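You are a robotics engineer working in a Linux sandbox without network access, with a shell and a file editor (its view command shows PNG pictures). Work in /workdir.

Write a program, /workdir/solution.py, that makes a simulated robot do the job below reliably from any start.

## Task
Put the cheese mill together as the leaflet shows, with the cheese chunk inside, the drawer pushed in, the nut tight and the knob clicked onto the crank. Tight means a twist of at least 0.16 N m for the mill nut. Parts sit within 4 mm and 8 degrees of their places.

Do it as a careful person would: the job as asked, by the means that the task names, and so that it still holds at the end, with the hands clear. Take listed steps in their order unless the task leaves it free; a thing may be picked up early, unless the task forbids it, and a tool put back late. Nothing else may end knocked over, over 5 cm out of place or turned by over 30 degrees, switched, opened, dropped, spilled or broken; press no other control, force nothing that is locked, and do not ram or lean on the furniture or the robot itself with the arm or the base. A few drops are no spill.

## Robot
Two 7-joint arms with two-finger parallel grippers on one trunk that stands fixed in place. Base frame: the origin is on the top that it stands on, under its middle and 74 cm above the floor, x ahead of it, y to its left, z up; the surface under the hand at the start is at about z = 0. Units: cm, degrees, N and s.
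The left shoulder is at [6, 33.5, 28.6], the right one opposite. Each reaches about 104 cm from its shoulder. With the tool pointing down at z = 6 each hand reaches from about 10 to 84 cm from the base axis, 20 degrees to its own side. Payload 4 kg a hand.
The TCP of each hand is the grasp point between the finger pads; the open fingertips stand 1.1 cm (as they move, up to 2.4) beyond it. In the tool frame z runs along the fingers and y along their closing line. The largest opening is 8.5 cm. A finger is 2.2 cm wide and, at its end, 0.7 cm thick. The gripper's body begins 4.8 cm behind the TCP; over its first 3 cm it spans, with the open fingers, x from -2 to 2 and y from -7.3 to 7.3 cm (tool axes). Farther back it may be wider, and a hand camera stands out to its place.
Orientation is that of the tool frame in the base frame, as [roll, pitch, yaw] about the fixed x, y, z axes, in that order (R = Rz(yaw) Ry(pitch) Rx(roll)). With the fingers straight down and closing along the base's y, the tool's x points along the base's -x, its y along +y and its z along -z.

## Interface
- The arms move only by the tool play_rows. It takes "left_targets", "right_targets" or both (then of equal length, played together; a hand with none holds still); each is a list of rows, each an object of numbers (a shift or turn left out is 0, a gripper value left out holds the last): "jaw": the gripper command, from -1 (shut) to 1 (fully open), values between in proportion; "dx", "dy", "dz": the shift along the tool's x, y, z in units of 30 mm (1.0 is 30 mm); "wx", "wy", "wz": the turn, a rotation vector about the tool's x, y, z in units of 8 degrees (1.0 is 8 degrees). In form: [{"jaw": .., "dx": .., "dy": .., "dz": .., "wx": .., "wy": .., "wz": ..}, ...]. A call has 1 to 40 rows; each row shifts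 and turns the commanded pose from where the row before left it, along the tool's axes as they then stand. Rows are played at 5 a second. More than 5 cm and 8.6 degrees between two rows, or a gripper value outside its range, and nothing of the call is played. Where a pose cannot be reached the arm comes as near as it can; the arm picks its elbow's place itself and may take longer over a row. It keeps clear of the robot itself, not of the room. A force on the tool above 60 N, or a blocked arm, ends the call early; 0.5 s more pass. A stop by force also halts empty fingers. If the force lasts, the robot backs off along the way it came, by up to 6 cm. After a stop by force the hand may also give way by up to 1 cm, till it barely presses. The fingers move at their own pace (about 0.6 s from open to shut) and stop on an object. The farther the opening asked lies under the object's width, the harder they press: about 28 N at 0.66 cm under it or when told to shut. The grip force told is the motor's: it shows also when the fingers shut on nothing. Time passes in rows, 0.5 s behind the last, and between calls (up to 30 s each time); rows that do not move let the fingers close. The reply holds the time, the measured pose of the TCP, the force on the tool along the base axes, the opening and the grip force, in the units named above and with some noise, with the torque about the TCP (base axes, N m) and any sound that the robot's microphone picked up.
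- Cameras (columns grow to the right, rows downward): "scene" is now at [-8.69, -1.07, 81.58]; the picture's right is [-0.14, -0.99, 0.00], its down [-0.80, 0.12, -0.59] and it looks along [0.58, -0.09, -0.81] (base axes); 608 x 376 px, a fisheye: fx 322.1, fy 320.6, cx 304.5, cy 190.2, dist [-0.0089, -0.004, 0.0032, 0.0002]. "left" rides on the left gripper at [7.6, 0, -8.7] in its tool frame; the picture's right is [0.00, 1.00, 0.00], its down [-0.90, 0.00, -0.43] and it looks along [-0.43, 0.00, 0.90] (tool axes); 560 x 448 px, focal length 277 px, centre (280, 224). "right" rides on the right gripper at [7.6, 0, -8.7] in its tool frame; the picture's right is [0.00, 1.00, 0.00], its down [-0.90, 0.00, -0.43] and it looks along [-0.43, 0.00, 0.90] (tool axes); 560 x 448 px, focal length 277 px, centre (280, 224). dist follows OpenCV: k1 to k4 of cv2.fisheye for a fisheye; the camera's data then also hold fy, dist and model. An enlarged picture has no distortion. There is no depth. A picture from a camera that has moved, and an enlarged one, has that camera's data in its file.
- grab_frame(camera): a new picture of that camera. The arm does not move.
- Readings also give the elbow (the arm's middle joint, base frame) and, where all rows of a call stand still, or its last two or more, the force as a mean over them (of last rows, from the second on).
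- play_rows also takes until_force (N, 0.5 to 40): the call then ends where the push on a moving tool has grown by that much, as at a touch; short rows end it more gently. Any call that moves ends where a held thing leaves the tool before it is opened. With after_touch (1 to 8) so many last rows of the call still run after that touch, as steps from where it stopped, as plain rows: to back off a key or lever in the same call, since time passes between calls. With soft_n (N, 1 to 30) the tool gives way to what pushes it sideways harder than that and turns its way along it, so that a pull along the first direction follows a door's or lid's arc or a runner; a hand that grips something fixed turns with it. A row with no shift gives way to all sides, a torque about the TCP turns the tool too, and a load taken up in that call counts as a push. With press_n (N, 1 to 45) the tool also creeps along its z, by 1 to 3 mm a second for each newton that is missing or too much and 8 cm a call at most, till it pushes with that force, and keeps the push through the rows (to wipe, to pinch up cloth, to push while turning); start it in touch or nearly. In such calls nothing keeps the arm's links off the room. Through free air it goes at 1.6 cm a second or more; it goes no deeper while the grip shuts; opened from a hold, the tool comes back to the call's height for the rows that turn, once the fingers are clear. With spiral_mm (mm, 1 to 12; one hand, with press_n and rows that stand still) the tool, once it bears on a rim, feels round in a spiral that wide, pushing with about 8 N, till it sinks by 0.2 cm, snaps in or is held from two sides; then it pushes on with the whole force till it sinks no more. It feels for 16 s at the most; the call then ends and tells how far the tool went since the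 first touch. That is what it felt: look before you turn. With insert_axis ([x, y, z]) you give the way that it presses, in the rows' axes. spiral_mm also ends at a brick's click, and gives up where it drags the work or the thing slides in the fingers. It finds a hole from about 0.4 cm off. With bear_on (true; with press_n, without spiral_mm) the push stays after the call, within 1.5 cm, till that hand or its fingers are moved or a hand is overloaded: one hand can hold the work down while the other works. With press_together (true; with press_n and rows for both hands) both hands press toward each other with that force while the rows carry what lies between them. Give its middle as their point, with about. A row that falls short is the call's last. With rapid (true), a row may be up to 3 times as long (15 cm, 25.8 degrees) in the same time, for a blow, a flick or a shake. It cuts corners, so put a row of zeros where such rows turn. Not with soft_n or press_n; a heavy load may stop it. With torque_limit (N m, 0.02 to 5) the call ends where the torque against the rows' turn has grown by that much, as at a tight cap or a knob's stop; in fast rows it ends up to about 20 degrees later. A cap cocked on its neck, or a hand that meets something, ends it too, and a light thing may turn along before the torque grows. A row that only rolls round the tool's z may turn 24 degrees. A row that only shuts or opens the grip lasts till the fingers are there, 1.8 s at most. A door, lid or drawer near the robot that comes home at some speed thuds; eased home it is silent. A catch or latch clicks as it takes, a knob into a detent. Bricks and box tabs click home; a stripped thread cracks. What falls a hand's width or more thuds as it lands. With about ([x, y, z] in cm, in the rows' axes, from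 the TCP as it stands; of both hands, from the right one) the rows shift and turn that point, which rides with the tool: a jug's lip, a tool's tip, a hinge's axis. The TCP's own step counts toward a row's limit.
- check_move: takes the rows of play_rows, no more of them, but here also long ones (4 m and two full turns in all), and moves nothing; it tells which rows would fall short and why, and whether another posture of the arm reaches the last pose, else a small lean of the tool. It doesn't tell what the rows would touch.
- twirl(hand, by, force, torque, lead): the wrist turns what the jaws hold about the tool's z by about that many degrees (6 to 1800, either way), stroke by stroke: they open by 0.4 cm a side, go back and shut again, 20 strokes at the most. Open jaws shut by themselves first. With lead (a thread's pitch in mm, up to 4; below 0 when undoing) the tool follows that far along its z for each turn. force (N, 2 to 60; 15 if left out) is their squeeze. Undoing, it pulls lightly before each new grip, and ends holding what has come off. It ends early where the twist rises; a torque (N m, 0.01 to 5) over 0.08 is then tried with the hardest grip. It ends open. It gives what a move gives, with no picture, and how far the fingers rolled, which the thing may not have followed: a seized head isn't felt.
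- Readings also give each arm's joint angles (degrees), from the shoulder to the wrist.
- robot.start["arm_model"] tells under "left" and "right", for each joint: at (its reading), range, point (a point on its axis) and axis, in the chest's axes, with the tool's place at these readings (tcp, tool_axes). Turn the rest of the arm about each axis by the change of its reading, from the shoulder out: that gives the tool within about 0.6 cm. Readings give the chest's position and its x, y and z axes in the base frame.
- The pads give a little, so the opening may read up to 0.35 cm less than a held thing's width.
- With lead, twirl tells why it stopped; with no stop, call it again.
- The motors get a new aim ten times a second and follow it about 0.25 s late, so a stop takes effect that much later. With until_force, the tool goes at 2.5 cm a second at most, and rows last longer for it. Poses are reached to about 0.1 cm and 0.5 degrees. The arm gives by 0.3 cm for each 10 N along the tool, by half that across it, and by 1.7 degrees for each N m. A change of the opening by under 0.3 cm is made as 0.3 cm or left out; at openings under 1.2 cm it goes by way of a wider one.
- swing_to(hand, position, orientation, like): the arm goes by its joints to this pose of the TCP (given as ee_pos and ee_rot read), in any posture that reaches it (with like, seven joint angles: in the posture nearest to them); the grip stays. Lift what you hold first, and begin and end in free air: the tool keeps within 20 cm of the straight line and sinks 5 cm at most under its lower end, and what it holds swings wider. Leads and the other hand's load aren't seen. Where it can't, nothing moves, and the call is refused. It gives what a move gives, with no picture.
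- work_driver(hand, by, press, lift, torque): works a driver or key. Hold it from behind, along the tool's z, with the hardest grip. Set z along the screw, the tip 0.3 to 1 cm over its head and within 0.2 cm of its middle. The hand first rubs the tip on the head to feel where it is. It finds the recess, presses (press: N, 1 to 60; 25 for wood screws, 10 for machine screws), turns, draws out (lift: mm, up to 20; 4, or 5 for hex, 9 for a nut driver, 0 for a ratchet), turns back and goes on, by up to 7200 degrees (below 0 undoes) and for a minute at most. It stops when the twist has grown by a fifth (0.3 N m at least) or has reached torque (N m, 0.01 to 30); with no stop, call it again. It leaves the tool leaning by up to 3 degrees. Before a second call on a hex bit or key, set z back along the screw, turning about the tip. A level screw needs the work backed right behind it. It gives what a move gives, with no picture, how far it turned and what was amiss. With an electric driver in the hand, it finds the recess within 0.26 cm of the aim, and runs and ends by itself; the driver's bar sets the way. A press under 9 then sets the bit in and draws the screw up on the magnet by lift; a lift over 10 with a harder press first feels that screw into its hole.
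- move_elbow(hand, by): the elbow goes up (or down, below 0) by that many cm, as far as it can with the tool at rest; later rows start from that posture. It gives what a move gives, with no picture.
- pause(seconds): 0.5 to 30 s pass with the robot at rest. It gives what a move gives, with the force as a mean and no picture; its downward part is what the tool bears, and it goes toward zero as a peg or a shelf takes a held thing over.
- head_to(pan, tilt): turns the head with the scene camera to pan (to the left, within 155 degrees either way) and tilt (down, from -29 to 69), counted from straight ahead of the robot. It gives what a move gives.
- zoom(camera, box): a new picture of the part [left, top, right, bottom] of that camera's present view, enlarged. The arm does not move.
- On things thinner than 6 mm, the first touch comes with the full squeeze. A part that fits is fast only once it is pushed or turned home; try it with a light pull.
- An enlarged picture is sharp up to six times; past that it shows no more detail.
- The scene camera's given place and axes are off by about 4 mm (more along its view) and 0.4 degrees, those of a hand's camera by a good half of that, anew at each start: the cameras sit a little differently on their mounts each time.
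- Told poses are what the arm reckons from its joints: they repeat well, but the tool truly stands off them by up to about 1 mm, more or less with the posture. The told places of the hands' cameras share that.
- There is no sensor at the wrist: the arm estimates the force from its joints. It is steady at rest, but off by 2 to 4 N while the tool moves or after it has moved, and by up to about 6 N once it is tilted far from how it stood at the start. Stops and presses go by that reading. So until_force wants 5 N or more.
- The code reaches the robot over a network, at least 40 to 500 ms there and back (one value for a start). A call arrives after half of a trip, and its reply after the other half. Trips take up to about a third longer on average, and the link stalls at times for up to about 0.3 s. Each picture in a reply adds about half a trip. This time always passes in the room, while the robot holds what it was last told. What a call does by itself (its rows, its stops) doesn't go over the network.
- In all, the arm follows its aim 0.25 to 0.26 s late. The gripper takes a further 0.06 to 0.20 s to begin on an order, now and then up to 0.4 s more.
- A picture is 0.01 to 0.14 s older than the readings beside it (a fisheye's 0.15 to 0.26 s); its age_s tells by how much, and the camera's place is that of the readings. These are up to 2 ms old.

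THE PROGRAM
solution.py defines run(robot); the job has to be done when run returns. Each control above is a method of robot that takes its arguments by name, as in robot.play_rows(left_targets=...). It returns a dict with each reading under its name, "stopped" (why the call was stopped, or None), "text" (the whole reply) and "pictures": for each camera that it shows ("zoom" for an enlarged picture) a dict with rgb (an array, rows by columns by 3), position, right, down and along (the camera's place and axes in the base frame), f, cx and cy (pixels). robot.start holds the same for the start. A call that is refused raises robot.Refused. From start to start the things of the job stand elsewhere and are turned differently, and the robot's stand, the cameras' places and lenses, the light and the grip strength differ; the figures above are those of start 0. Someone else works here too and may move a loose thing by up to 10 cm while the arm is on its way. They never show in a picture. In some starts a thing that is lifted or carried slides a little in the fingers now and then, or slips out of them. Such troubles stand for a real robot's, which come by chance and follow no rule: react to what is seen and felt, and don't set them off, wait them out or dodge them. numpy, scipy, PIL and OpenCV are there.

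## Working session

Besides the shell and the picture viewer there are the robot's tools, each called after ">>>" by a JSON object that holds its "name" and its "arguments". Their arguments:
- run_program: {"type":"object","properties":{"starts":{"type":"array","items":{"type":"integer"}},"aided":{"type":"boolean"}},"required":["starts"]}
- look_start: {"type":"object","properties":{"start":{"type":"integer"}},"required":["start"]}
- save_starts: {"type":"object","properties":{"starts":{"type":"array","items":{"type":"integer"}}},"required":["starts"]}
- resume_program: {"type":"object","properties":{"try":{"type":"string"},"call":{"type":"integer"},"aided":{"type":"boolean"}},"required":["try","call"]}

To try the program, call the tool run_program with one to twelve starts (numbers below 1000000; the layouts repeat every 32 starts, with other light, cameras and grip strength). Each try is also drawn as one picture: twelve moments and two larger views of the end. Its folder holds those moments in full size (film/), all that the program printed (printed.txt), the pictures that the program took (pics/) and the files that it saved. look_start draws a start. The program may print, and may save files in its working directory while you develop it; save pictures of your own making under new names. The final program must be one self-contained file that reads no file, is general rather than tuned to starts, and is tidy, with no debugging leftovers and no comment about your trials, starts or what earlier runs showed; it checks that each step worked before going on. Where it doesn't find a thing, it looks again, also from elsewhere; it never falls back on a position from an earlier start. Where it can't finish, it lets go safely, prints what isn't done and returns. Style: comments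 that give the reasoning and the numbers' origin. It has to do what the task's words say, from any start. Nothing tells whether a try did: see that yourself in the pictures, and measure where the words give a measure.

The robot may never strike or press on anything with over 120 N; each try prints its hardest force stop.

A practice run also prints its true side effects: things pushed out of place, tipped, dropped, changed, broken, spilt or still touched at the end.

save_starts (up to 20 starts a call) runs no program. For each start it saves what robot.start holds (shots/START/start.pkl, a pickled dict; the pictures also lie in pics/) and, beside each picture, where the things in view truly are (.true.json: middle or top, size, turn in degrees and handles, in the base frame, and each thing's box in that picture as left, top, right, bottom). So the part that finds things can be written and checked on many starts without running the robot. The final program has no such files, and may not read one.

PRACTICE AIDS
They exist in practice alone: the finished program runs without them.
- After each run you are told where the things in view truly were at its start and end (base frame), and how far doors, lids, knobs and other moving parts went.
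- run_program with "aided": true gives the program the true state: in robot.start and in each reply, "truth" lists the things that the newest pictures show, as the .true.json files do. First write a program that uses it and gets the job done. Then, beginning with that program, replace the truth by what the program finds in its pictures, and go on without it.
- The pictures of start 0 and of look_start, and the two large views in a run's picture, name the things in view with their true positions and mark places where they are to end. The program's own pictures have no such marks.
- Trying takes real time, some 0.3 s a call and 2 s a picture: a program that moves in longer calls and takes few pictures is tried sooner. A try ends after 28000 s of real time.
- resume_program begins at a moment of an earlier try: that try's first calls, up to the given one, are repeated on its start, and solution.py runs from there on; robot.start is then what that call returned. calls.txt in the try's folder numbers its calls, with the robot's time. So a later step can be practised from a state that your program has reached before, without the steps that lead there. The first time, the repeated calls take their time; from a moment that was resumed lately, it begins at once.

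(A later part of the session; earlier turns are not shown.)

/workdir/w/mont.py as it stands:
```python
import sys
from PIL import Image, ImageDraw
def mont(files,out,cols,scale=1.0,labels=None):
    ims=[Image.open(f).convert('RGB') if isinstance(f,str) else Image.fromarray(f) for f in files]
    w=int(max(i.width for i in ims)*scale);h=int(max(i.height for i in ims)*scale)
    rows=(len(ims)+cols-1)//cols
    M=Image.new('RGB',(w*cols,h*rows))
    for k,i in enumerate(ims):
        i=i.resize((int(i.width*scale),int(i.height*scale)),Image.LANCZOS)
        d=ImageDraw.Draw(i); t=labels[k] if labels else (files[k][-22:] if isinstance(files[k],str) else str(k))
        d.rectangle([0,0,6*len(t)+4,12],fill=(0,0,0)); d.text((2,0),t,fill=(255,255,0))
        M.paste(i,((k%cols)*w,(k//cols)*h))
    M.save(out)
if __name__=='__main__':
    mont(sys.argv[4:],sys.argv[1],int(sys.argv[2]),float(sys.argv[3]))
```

View /workdir/runs/054_start27/film.png

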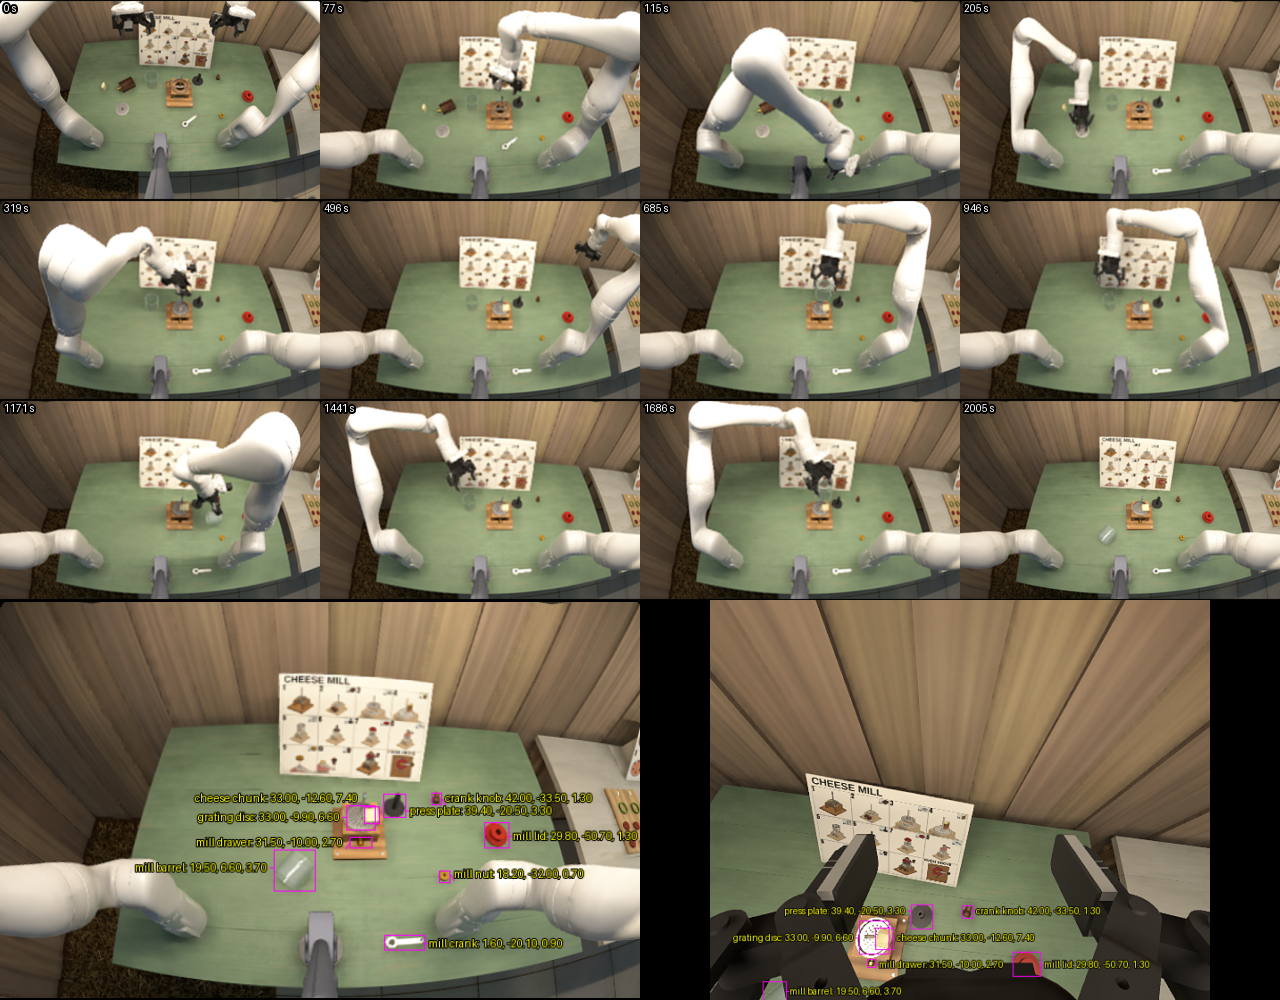

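```bash
cd /workdir; ls runs/054_start27/pics/*.png | xargs -n1 basename | head -75 | tr '\n' ' '; awk 'NR>100 && NR<215{printf "%s:%s:%s ",$1,$2,substr($4,1,5)}' runs/054_start27/calls.txt; head -3 runs/054_start27/calls.txt
```

```text
000_left.png 000_right.png 000_scene.png 008_zoom.png 009_zoom.png 010_zoom.png 015_zoom.png 018_zoom.png 020_zoom.png 028_zoom.png 030_zoom.png 033_zoom.png 036_right.png 043_left.png 044_zoom.png 048_zoom.png 057_zoom.png 060_zoom.png 070_left.png 071_zoom.png 074_zoom.png 084_zoom.png 085_zoom.png 1001_zoom.png 1004_zoom.png 1006_zoom.png 1016_zoom.png 1019_zoom.png 1021_zoom.png 1024_zoom.png 1027_zoom.png 1029_zoom.png 1034_zoom.png 1038_zoom.png 1040_zoom.png 1048_left.png 1049_zoom.png 1052_zoom.png 1061_zoom.png 1063_zoom.png 1067_zoom.png 106_zoom.png 1071_zoom.png 1073_zoom.png 1082_zoom.png 1085_zoom.png 1087_zoom.png 1092_zoom.png 1095_zoom.png 1097_zoom.png 1101_zoom.png 1105_zoom.png 1107_zoom.png 110_left.png 1115_left.png 1116_zoom.png 1119_zoom.png 111_zoom.png 1134_zoom.png 1136_zoom.png 1145_zoom.png 1148_zoom.png 114_zoom.png 1150_zoom.png 1156_zoom.png 1159_zoom.png 1161_zoom.png 1170_zoom.png 1173_zoom.png 1175_zoom.png 1182_zoom.png 1186_zoom.png 1188_zoom.png 1196_left.png 1197_zoom.png 101:212.9:zoom 102:214.3:play_ 103:214.4:zoom 104:215.9:play_ 105:216.7:play_ 106:217.5:play_ 107:218.3:play_ 108:219.3:play_ 109:220.2:play_ 110:221.1:play_ 111:229.7:play_ 112:234.1:play_ 113:235.3:play_ 114:236.7:play_ 115:238.3:play_ 116:240.1:play_ 117:240.2:zoom 118:241.8:play_ 119:244.8:swing 120:247.7:swing 121:251.1:swing 122:254.4:swing 123:254.5:grab_ 124:254.8:zoom 125:255.8:play_ 126:257.7:play_ 127:257.8:zoom 128:258.8:play_ 129:260.8:play_ 130:262.5:play_ 131:263.9:play_ 132:265.7:play_ 133:271.6:swing 134:277.8:swing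 135:278.6:play_ 136:278.7:zoom 137:280.0:play_ 138:280.2:zoom 139:286.7:play_ 140:287.6:play_ 141:288.5:play_ 142:289.3:play_ 143:290.1:play_ 144:291.0:play_ 145:291.8:play_ 146:294.0:play_ 147:295.2:play_ 148:295.3:zoom 149:301.0:play_ 150:302.2:play_ 151:302.3:zoom 152:303.7:play_ 153:303.8:zoom 154:310.8:play_ 155:310.9:zoom 156:316.2:play_ 157:317.4:play_ 158:317.5:zoom 159:318.9:play_ 160:319.0:zoom 161:325.5:play_ 162:326.3:play_ 163:327.1:play_ 164:329.3:play_ 165:330.5:play_ 166:330.6:zoom 167:332.0:play_ 168:333.6:play_ 169:335.4:play_ 170:335.5:zoom 171:336.9:play_ 172:339.6:swing 173:342.5:swing 174:342.6:zoom 175:344.9:play_ 176:348.1:swing 177:348.3:zoom 178:350.8:play_ 179:350.9:zoom 180:351.9:play_ 181:355.3:swing 182:355.4:zoom 183:357.6:play_ 184:361.6:swing 185:361.7:zoom 186:364.1:play_ 187:366.0:swing 188:366.1:grab_ 189:368.6:play_ 190:371.3:swing 191:371.4:zoom 192:372.4:play_ 193:377.5:swing 194:377.6:zoom 195:391.1:swing 196:392.2:head_ 197:392.4:zoom 198:392.6:zoom 199:392.7:zoom 200:398.7:play_ 201:401.5:swing 202:401.6:zoom 203:402.6:play_ 204:405.9:swing 205:406.1:zoom 206:417.1:play_ 207:420.5:swing 208:424.5:swing 209:424.6:grab_ 210:427.2:play_ 211:430.1:swing 212:430.2:grab_ 213:432.6:play_ 214:436.7:swing 1 0.8 s play_rows
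2 1.7 s play_rows
3 9.5 s swing_toxargs: basename: terminated by signal 13
```

```bash
cd /workdir; fs=$(ls runs/054_start27/pics/*.png | awk -F/ '{n=$4+0; if(n>=137 && n<=212) print}' | sort -t/ -k4 -n); echo $fs | sed 's#runs/054_start27/pics/##g'; python3 w/mont.py /tmp/m.png 5 0.5 $(echo "$fs" | head -20)
```

```text
141_zoom.png 148_left.png 149_zoom.png 153_zoom.png 163_zoom.png 165_zoom.png 176_zoom.png 180_zoom.png 182_zoom.png 184_zoom.png 187_zoom.png 190_zoom.png 196_zoom.png 200_zoom.png 205_zoom.png 208_zoom.png 210_zoom.png
```

View /tmp/m.png

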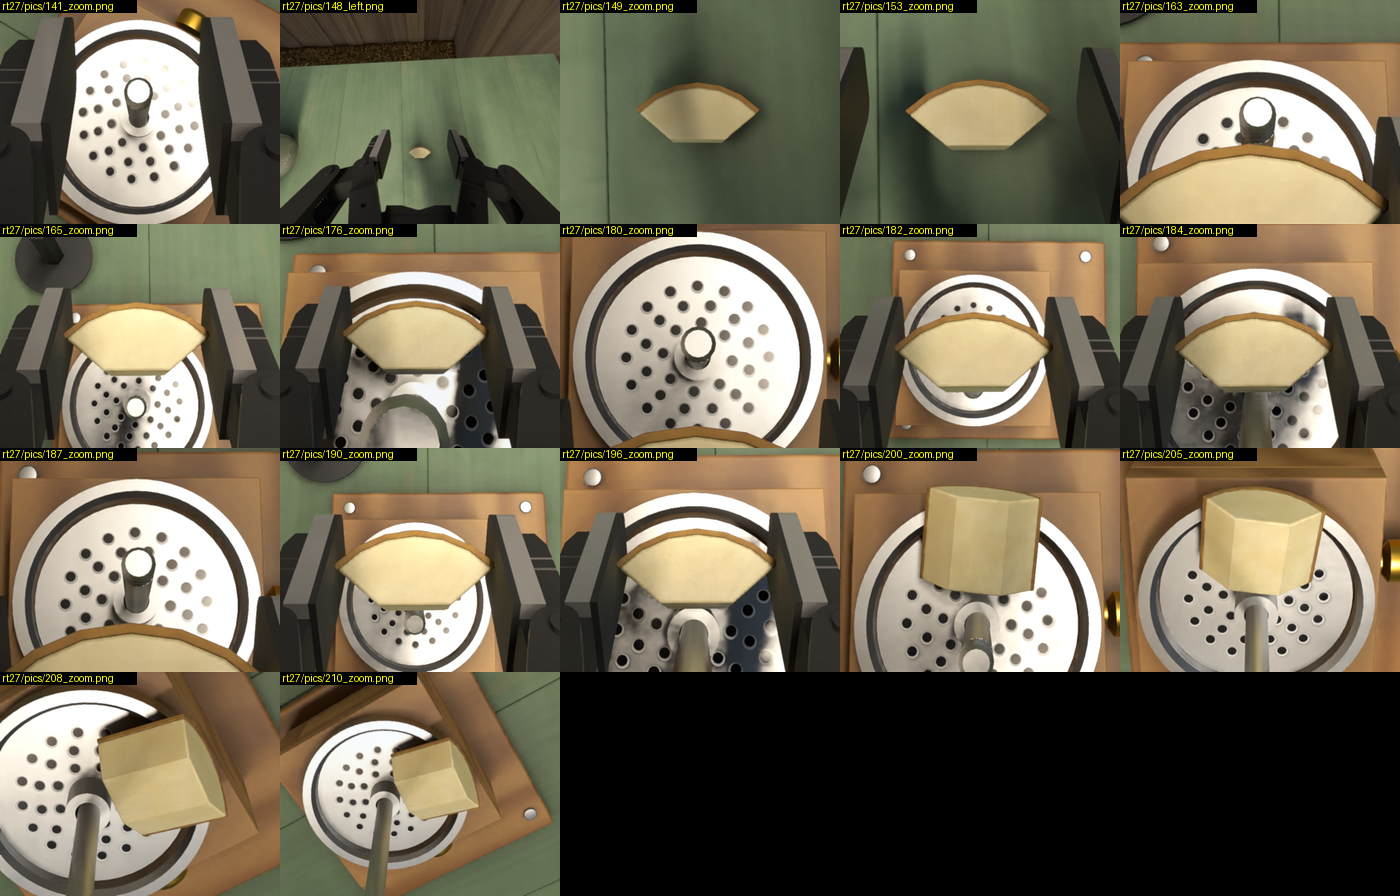

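```bash
cd /workdir && wc -l w/src/*.py
```

```text
   110 w/src/a_head.py
   224 w/src/b_shapes.py
   186 w/src/c_view.py
   212 w/src/d_find.py
   138 w/src/e_arm.py
   312 w/src/f_plan.py
   168 w/src/g_hand.py
   365 w/src/h_survey.py
   612 w/src/i_job.py
  2327 total
```

```bash
cd /workdir && cat w/src/i_job.py | head -420
```

```text
# ------------------------------------------------------------------------------ moving parts

# The room that the drawer and the fingers need in front of the slot, in the mill's frame.
LANE = Shape(block(4, 17, -6, 6, 0, 8))
DRAG = 7        # how far a part is drawn out of a spot where no grasp reaches it: half the hand's span


def fit_held(view, name, T, pads):
    """Fit a held part that was last known at T. Between flat pads it can slide along them and
    swing about the closing line, and the cheese can turn on its pointed ends; the fit allows
    for that only where the picture asks for it."""
    shape = SHAPES[name]

    def slides(starts):
        return [refine([view], shape, U, looseness(U, 0.5, 0.1, 1.5, 6, pads[:3, :3]), 0.25) for U in starts]

    def merit(fit):
        """A shift along the line of sight changes the picture little, so far slides have to fit better."""
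        return fit.support - 0.05 * gap_between(fit.pose, T)[0]

    still = refine([view], shape, T, looseness(T, level=0.1, height=0.05, tip=0.5, turn=3), 0.25)
    slid = slides([T] + search(view, shape, raised(T, -0.5), 1.2, range(-24, 25, 6), frame=pads))
    if name == 'cheese':
        slid += [refine([view], shape, U, looseness(U, level=0.3, height=0.1, tip=1.5, turn=5), 0.25)
                 for U in search(view, shape, T, 0.5, range(-20, 21, 5))]
    if still.support < 0.6 * SURE and not any(is_sure(name, fit) for fit in slid):
        # That is chance. It may have gone as far as the pads still hold it, and swung until it meets the palm.
        slid += slides(U for swing in range(-72, 73, 4) for U in search(view, shape, T, 2, [swing], frame=pads))
    best = max(slid, key=merit)
    return best if merit(best) > still.support + 0.07 else still


def uprights(name, T):
    """The poses in which a part that lies at T may be let go so as to end upright. Near the table
    the hand can tip by only 120 degrees and roll by 50, so a flat part that lies on its back, or
    the crank on its edge, is only brought well past its balance."""
    if name == 'crank' and 60 < lean(T) < 120:
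        return [raised(resting(name, 4, roll * np.sign(T[2, 1])), drop) for drop in (0, 0.4, 0.8) for roll in (45, 55)]
    if name in ('disc', 'lid', 'crank') and lean(T) > 60:
        return [resting(name, tip) for tip in (45, -45, 55, -55, 65, -65)]
    return [resting(name)]


class Mover(Workplace):
    """Takes parts up, carries them and puts them down."""

    def seat_goals(self, name):
        """The poses in which the part may leave the hand at the mill."""
        seat = self.scene.seat(name) @ pose((DRAWER_PUSH * (name == 'drawer'), 0, 0))
        return [seat @ pose(yaw=spin) for spin in range(0, 360, PERIOD.get(name, 15))]

    def free_spots(self, name, near, away=None):
        """Places round the mill where a part can stand, the best first; if asked, well `away` from a point."""
        scene, mill = self.scene, self.scene.poses['mill']
        spots = apply(mill, [(x, y, 0) for radius in (17, 22, 27, 33) for x, y in ring(radius, 20)])
        columns = spots[:, None] + [(0, 0, z) for z in (1, 8, 16, 24)]
        room = np.min([shape.distance(T, columns).min(1) for shape, T in scene.things(but=[name])]
                      + [scene.table.margin(spots)], 0)
        if 'drawer' not in scene.seated:
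            room = np.minimum(room, LANE.distance(mill, spots) + 2)
        if away is not None:
            room[np.linalg.norm(spots - away, axis=1) < 20] = 0
        cost = (np.linalg.norm(spots - mill[:3, 3], axis=1) / 10 + np.linalg.norm(spots - near, axis=1) / 20
                - room.clip(None, 10))
        return [spots[i] for i in np.argsort(cost) if room[i] > SHAPES[name].radius + 3][:10]

    def plan_to_seat(self, name, T):
        picks = lean(T) < 20 and self.planner.picks(name, GRIPS[name][0], T)
        return picks and self.planner.transfer(T, picks, self.seat_goals(name), True)

    def plan_to_table(self, name, T, rest, spots, onward=None):
        """A plan that takes a part from T into a rest on one of the spots, or None. `onward`
        tells from which poses its way goes on."""
        planner, step = self.planner, 45 if period_of(name, rest) == 360 else 15
        places = [[pose(spot, yaw) @ rest for yaw in range(0, 360, step)] for spot in spots]
        # A round part that lies flat can be tipped about any of its diameters.
        spins = range(0, 360, 30) if period_of(name, rest) == 360 and not period_of(name, T) else (0,)

        def transfer(picks, goals):
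            return planner.transfer(T, picks, [goal @ pose(yaw=spin) for goal in goals for spin in spins], False)

        for picks in filter(None, (planner.picks(name, grip, T) for grip in GRIPS[name])):
            for goals in places:
                if onward and transfer(picks, goals):
                    if period_of(name, settled(name, rest)) == 360:
                        goals[:] = [goal for goal in goals if onward(name, settled(name, goal))]
                    elif not onward(name, settled(name, goals[0])):
                        goals.clear()
                plan = transfer(picks, goals)
                if plan:
                    return plan
        return None

    def plan_upright(self, name, T, spots=None):
        """A plan that sets a part up on one of the spots, or where it lies, ready for its seat."""
        spots = spots or [middle_of(name, T) * [1, 1, 0]]
        return first(self.plan_to_table(name, T, rest, spots, self.plan_to_seat) for rest in uprights(name, T))

    def plan_aside(self, name, away=None):
        T = self.scene.poses[name]
        return self.plan_to_table(name, T, rests_like(name, T)[0], self.free_spots(name, T[:3, 3], away))

    def plan_for(self, name):
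        """The next leg of a part's way: to its seat; or else upright onto the table; or else turned
        so that it can be set up; or else just into the open."""
        T = self.scene.poses[name]
        spots, rests = self.free_spots(name, T[:3, 3]), rests_like(name, T)
        rests = [rest for rest in rests if 20 < lean(rest) < lean(T) - 40] + rests[:int(lean(T) > 20)]
        return (self.plan_to_seat(name, T) or self.plan_upright(name, T, spots)
                or first(self.plan_to_table(name, T, rest, spots[:4], self.plan_upright) for rest in rests)
                or self.plan_aside(name))

    def take(self, plan):
        """Look at the part, grip it and lift it. False if it lies otherwise than planned."""
        scene, hand, grasp = self.scene, plan.hand, plan.grasp
        name, grip = grasp.name, grasp.grip
        planned = scene.poses[name]
        hand.jaw(grip.opening)
        self.travel(hand, plan.posture)
        self.watch(hand)
        if gap_between(planned, scene.poses[name])[0] > 4:
            return False
        fit = self.inspect(hand, name, max(1, SHAPES[name].radius / 3), roughly=True)
        if not bears_out(name, fit, scene.poses[name]):
            self.search_for(name)
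            return False
        scene.poses[name] = spun_like(name, fit.pose, planned)
        path = grasp.path(scene.poses[name])
        if (gap_between(planned, scene.poses[name])[1] > 20
                or not self.planner.can_follow(hand, path, grip.opening, **grasp.checks(scene.poses[name]))):
            return False

        # A last look from just above it, where a camera's error of angle counts least.
        hand.go(path[0])
        hand.go(path[5])
        fit = self.inspect(hand, name, 0.5)
        if bears_out(name, fit, scene.poses[name]) and gap_between(fit.pose, scene.poses[name])[0] < 0.6:
            scene.poses[name], path = fit.pose, grasp.path(fit.pose)
            hand.go(path[6])
            if not hand.line(path[-1], 0.4, until_force=TOUCH + 2)['stopped']:
                hand.settle(path[-1], within=0.06)
                if hand.shut_on(grip):
                    # The fingers push the part to their middle.
                    in_hand = inv(hand.pose) @ scene.poses.pop(name)
                    hand.in_hand = moved(in_hand, [0, -apply(in_hand, grip.point)[1], 0])
                    hand.holds, hand.grip = name, grip
                    scene.handled.add(name)
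            hand.go(path[5], 1)
        hand.go(path[0])
        return hand.holds is not None

    def carry(self, hand, goals, to_seat):
        """Bring the held part over the goal that is best reached; gives that goal. If the part has
        slid or swung so that the fingers would meet the table first, the goal is raised."""
        name = hand.holds
        for rise in (0,) if to_seat else (0, 0.5, 1, 2):
            paths = [self.planner.delivery(name, raised(goal, rise) @ inv(hand.in_hand), to_seat) for goal in goals]
            choice = self.planner.reach(paths, hand.grip.opening, [hand])
            if choice:
                self.travel(hand, choice[2])
                return choice[1][-1] @ hand.in_hand
        raise Trouble(f'the {name} cannot be brought there as it is held')

    def see_load(self, hand):
        """Measure how the part sits between the pads; False if it is not there. Where the picture leaves
        that open, the opening tells, which may read 0.35 under its width, and the last measure stands."""
        name, T = hand.holds, hand.pose @ hand.in_hand
        view = hand.look(middle_of(name, T) - [0, 0, 0.3], SHAPES[name].radius + 0.8)
        view.blockers += self.scene.things(but=['head'])
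        fit = fit_held(view, name, T, hand.pose @ pose((0, 0, tip_at(hand.opening) - BITE), roll=90))
        if bears_out(name, fit, T):
            hand.in_hand = inv(hand.pose) @ spun_like(name, fit.pose, T)
            return True
        return hand.opening > hand.grip.width - 0.35

    def let_go(self, hand, T):
        name, hand.holds = hand.holds, None
        hand.jaw(hand.grip.opening)
        self.scene.poses[name] = T

    def touch_down(self, hand, E, step=0.2):
        """Lower the hand to E. The last 3 mm are not guarded, because after a stop by force the
        hand gives way by as much, and the part would then fall when let go."""
        if not hand.line(raised(E, 0.2), step, until_force=TOUCH)['stopped']:
            hand.line(raised(E, -0.1), 0.1)

    def set_down(self, hand, goals):
        goal = self.carry(hand, goals, to_seat=False)
        self.see_load(hand)
        hand.go(raised(goal @ inv(hand.in_hand), 1.5))
        self.see_load(hand)
        E = goal @ inv(hand.in_hand)
        self.touch_down(hand, E)
        self.let_go(hand, settled(hand.holds, goal))
        hand.go(E @ pose((0, 0, -3)), 0.6)
        hand.go(raised(E, HOVER))

    def plan_drag(self, name):
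        """A way for shut fingertips to come down on a part's middle and draw it toward the open:
        (hand, path, posture), or None."""
        scene, T = self.scene, self.scene.poses[name]
        middle, points = middle_of(name, T), apply(T, SHAPES[name].points)
        top = np.r_[middle[:2], points[np.linalg.norm((points - middle)[:, :2], axis=1) < 1.2, 2].max(initial=0)]
        if top[2] == 0 or lowest(name, T) > APRON + 0.5:
            return None
        paths, costs = [], []
        for way in np.c_[ring(DRAG, 12), np.zeros(12)]:
            balls = np.c_[points, np.zeros(len(points))] + np.linspace([0, 0, 0.5, 0], [*way[:2], 0.5, 0], 4)[:, None]
            room = scene.clearance(balls, skip=[name])
            if room.min() < min(room[0], 0) - 0.3 or scene.table.margin(middle + way) < DRAG:
                continue
            for heading, tilt in itertools.product(range(0, 360, 30), (0, 20, 35, 50)):
                # It is the lower corner of the tilted fingertips (2.2 wide) that touches.
                start = tool(top, heading, tilt) @ pose((1.1 * (tilt > 0), 0, -tip_at(0)))
                paths.append(path_through(moved(start, way + [0, 0, 0.2]), -way, [0, 0, HOVER] - way))
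                costs.append(np.linalg.norm(middle + way - scene.poses['mill'][:3, 3]) / 10 - room[-1] / 2 + tilt / 50)
        return self.planner.reach(paths, 0, self.hands, costs, skip=[name])

    def drag(self, name, hand, path, posture):
        """The fingertips grip better than the table, so a light press takes the part along."""
        hand.jaw(0)
        self.travel(hand, posture)
        hand.go(raised(path[5], 1.5))
        hand.line(raised(path[5], -0.8), 0.15, until_force=TOUCH)
        self.scene.handled.add(name)
        way = (path[-1] - path[5])[:3, 3]
        hand.press_down(hand.rows_to(moved(hand.pose, way), 0.3), TOUCH)
        hand.go(raised(hand.pose, 2), 0.3)
        hand.go(raised(path[-1], HOVER))
        self.scene.poses[name] = moved(self.scene.poses[name], way)

    def back_off(self, hand):
        """After a trouble: lift the hand clear of everything and put what it holds on the table."""
        for _ in range(10):
            clear = hand.pose[2, 3] > HOVER and self.scene.clearance(placed(hand.balls(), hand.pose[None]))[0] > 1.5
            if clear or hand.line(raised(hand.pose, 2.5), 0.6, until_force=2 * TOUCH)['stopped']:
                break
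        if hand.holds:
            name, T = hand.holds, hand.pose @ hand.in_hand
            rest = rests_like(name, T)[0]
            spots = self.free_spots(name, T[:3, 3])
            self.set_down(hand, [pose(spot, yaw) @ rest for spot in spots for yaw in range(0, 360, 45)])


# ---------------------------------------------------------------------------------- the job

SPINDLE = Shape(turned((0.39, SPINDLE_TOP - 3), (0.39, SPINDLE_TOP - 0.15), (0.3, SPINDLE_TOP)))
HEXAGON = Shape(Solid(ring(0.866, 6, 30), [(1, 0), (1, 1)]), black=True)       # the plate's, above the lid
# The heights in the mill's frame at which a part's underside has to be lined up with something:
# the spindle's top, the disc's hub, the cheese and the ring, the hexagon's top, the pin's top.
GATES = {'disc': [SPINDLE_TOP], 'cheese': [7.4], 'barrel': [9.35, 6.8], 'plate': [SPINDLE_TOP],
         'lid': [15.95], 'crank': [15.95], 'nut': [SPINDLE_TOP], 'knob': [14.95 + PIN_TOP]}
# A part that rests on something beside its seat is at least 6 mm too high (the lid on the barrel's rim).
NEAR_SEAT = 0.45
IN_SLOT = 0.9       # the drawer only has to get past the slot's bevel, as it is pushed from there
THREAD = 0.8        # the nut slides down to this height above its seat before the thread takes
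PITCH = 1.25        # mm; the thread is M8
TIGHT = 0.3         # N m; 0.16 is asked for, and the wrist's reading is off by up to 0.1


class Job(Mover):

    def see_seat(self, hand):
        """The held part's seat, from the thing that guides it, in the camera that sees the part."""
        scene, name = self.scene, hand.holds
        if name == 'knob':
            guide, shape, point, radius, turn = 'crank', SHAPES['crank'], (PIN_AT - 1, 0, 1), 3, 3
        elif name == 'drawer':
            guide, shape, point, radius, turn = 'mill', MILL, (7.5, 0, APRON), 8, 0.3
        else:
            guide, shape, point, radius, turn = 'mill', SPINDLE, (0, 0, SPINDLE_TOP - 0.5), 1.5, 0.1
        T = scene.poses[guide]
        others = scene.things(but=(guide, 'head')) + [(SHAPES[name], hand.pose @ hand.in_hand)]
        view = hand.look(apply(T, point), radius)
        fit = locate([view], shape, T, 0.4, others=others, turn=turn)
        if name == 'knob' and fit.support < SURE:
            raise Trouble("the crank's pin is not where it was")
        seat = fit.pose @ inv(T) @ scene.seat(name) if fit.support > SURE else scene.seat(name)
        if name == 'crank':
            # The plate turns freely, and the crank's hole has only 5 degrees of play on it.
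            loose, others = looseness(seat, level=0.05, height=0.1, turn=5), others + [(shape, fit.pose)]
            fit = likeliest(refine([view], HEXAGON, seat @ pose(yaw=yaw), loose, 0.15, others)
                            for yaw in range(-30, 30, 10))
            if fit.support > SURE + 0.2:
                return spun_like('plate', seat @ pose(yaw=bearing((inv(seat) @ fit.pose)[:, 0])), seat)
        return seat

    def slide_in(self, hand, E):
        """Lay the drawer on the base plate before the slot and slide it in. It has under 2 mm of
        headroom, so its height is felt rather than seen. At each side it has 1 mm, as much as the
        arm sticks and slips, so where a corner catches it is tried again a little to either side."""
        out, sideways = self.scene.poses['mill'][:3, :2].T
        mouth = moved(E, out * (DRAWER_SLIDE - 0.6))
        if hand.line(raised(mouth, 0.5), 0.4, until_force=2 * TOUCH)['stopped']:
            return
        hand.press_down([{}] * 8, TOUCH)
        lift = [0, 0, (hand.pose - E)[2, 3] + 0.1]
        for shift in (0, 0.12, -0.12):
            hand.settle(moved(mouth, lift + shift * sideways), apply(hand.in_hand, (-4, 0, 0)), 0.06)
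            hand.line(moved(E, lift + shift * sideways), 0.2, until_force=2 * TOUCH)
            if gap_between(hand.pose, E)[0] < IN_SLOT:
                return

    def lower_in(self, hand, E, seat):
        """Lower the held part, lining it up above each gate; where it bears on a rim, feel for the hole."""
        name = hand.holds
        for gate in GATES[name]:
            above = raised(E, gate + 0.3 - seat[2, 3])
            if hand.line(above, 0.4, until_force=TOUCH)['stopped']:
                return
            hand.settle(above, hand.in_hand[:3, 3])
        self.touch_down(hand, E)
        if name not in ('cheese', 'barrel') and hand.pose[2, 3] > E[2, 3] + NEAR_SEAT:
            hand.press_down([{}] * 5, 8, spiral_mm=3)       # the robot feels for a hole with 8 N
            if hand.pose[2, 3] < E[2, 3] + 0.7 * (gate - seat[2, 3]):
                hand.line(raised(E, 0.2), 0.2, until_force=TOUCH)

    def insert(self, hand):
        """Put the held part into its seat, measuring both anew for each try."""
        scene, name = self.scene, hand.holds
        goal = self.carry(hand, self.seat_goals(name), to_seat=True)
        spin = inv(scene.seat(name)) @ goal @ pose((0, 0, THREAD * (name == 'nut')))
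        hand.sound = ''
        for _ in range(4):
            path = self.planner.delivery(name, goal @ inv(hand.in_hand), True)
            if name == 'drawer':
                # The slot takes it from 1 degree nose up to 4 degrees nose down; aim between these.
                hand.go(raised(path[5], 1.8))
                seat = self.see_seat(hand) @ spin @ pose(pitch=-1.5)
            else:
                hand.go(path[0])
                seat = self.see_seat(hand) @ spin
                hand.go(raised(seat @ inv(hand.in_hand), entry_rise(name)))
            # The planned way leaves the hand room to make up for a swing of about 30 degrees.
            if not self.see_load(hand) or gap_between(hand.pose @ hand.in_hand, seat)[1] > 30:
                raise Trouble(f'the {name} has slid too far between the pads')
            E = seat @ inv(hand.in_hand)
            if name == 'drawer':
                self.slide_in(hand, E)
            else:
                self.lower_in(hand, E, seat)
            allowed = {'drawer': IN_SLOT, 'nut': 0.3}.get(name, NEAR_SEAT)
            # The cheese can turn between the fingers, and no seat lines it up.
            if gap_between(hand.pose, E)[0] > allowed or name == 'cheese':
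                self.see_load(hand)
            left, turned_by = gap_between(hand.pose @ hand.in_hand, seat)
            if left < allowed and (turned_by < 4 or name != 'cheese'):
                break
            back = (path[5] - path[10])[:3, 3]
            hand.go(moved(hand.pose, back * (1 - left / np.linalg.norm(back))), 0.5)
        else:
            raise Trouble(f'the {name} stopped {left:.1f} cm short of its seat')
        if name == 'crank' and gap_between(seat, goal)[1] > 3:
            # Turn the plate with it, until it points as in the leaflet.
            hand.line(seat @ pose(yaw=bearing((inv(seat) @ goal)[:, 0])) @ inv(seat) @ hand.pose)
        self.let_go(hand, hand.pose @ hand.in_hand if name == 'drawer' else scene.seat(name))
        if name == 'nut':
            self.screw(hand)
        scene.seated.add(name)
        hand.go(raised(hand.pose, 2.5), 0.6)
        hand.go(raised(hand.pose, max(entry_rise(name), 6) - 2.5))

    def screw(self, hand):
        """Twirl the nut until the twist rises. That takes six turns; if it comes much sooner,
        the nut is cocked, so it is undone and started anew."""
        turn = 0
        for _ in range(8):
            reply = hand.call('twirl', hand=hand.side, by=900, force=15, torque=TIGHT, lead=PITCH)
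            turn += reply['fingers rolled']
            if 'rose to the torque' in reply['text']:
                if turn > 1200:
                    return
                hand.call('twirl', hand=hand.side, by=-turn - 180, force=30, lead=-PITCH)
                turn = 0
        raise Lost('the nut turns without getting tight')

    def plan_lead(self, name, grip, way):
        """How a hand can grip a part that sits in the mill and lead it along some poses, or None."""
        T = self.scene.poses[name]
        grasps = [Grasp(name, grip, line, tilt, 0) for line in grip.lines for tilt in (0, 10, 20, -10, -20)]
        paths = [np.concatenate([grasp.path(T), [grasp.pose(U) for U in way]]) for grasp in grasps]
        return self.planner.reach(paths, grip.opening, self.hands, skip=[name])

    def lead(self, name, grip, hand, path, posture):
        """Follow such a plan as far as the part comes along freely."""
        hand.jaw(grip.opening)
        self.travel(hand, posture)
        hand.go(path[6])
        if not hand.line(path[10], 0.4, until_force=TOUCH + 2)['stopped'] and hand.shut_on(grip):
            # The part now holds the hand; making up its last millimetre would only build up force.
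            miss = (hand.pose - path[10])[:3, 3]
            for before, E in zip(path[10:], path[11:]):
                if hand.line(moved(E, miss), 0.3, until_force=2 * TOUCH)['stopped']:
                    break
                self.scene.poses[name] = E @ inv(before) @ self.scene.poses[name]
            hand.jaw(grip.opening)
        hand.go(raised(hand.pose, 2.5), 0.6)
        hand.go(raised(hand.pose, 5))

    def aim_crank(self):
        """The nut may take the crank along. Turn that back by its arm, 60 degrees at a time, until
        it points as in the leaflet. 2 degrees are 2.5 mm at the knob, where the task allows 4."""
        scene, grip = self.scene, GRIPS['crank'][2]
        for _ in range(6):
            off = self.see_crank()
            if off is None:
                return
            T = scene.poses['crank'] = scene.seat('crank') @ pose(yaw=off)
            if abs(off) < 2:
                return
            arc = [T @ pose(yaw=yaw) for yaw in np.linspace(0, -np.clip(off, -60, 60), 6)[1:]]
            choice = self.plan_lead('crank', grip, arc)
            if choice is None:
                print('No hand can reach to turn the crank back; going on.')
                return
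            self.lead('crank', grip, *choice)

    def press_knob(self, hand):
        """Press on the knob's top with the shut fingertips, harder and harder, until it snaps."""
        top = self.scene.poses['knob'] @ pose((0, 0, SHAPES['knob'].corners[:, 2].max()))
```

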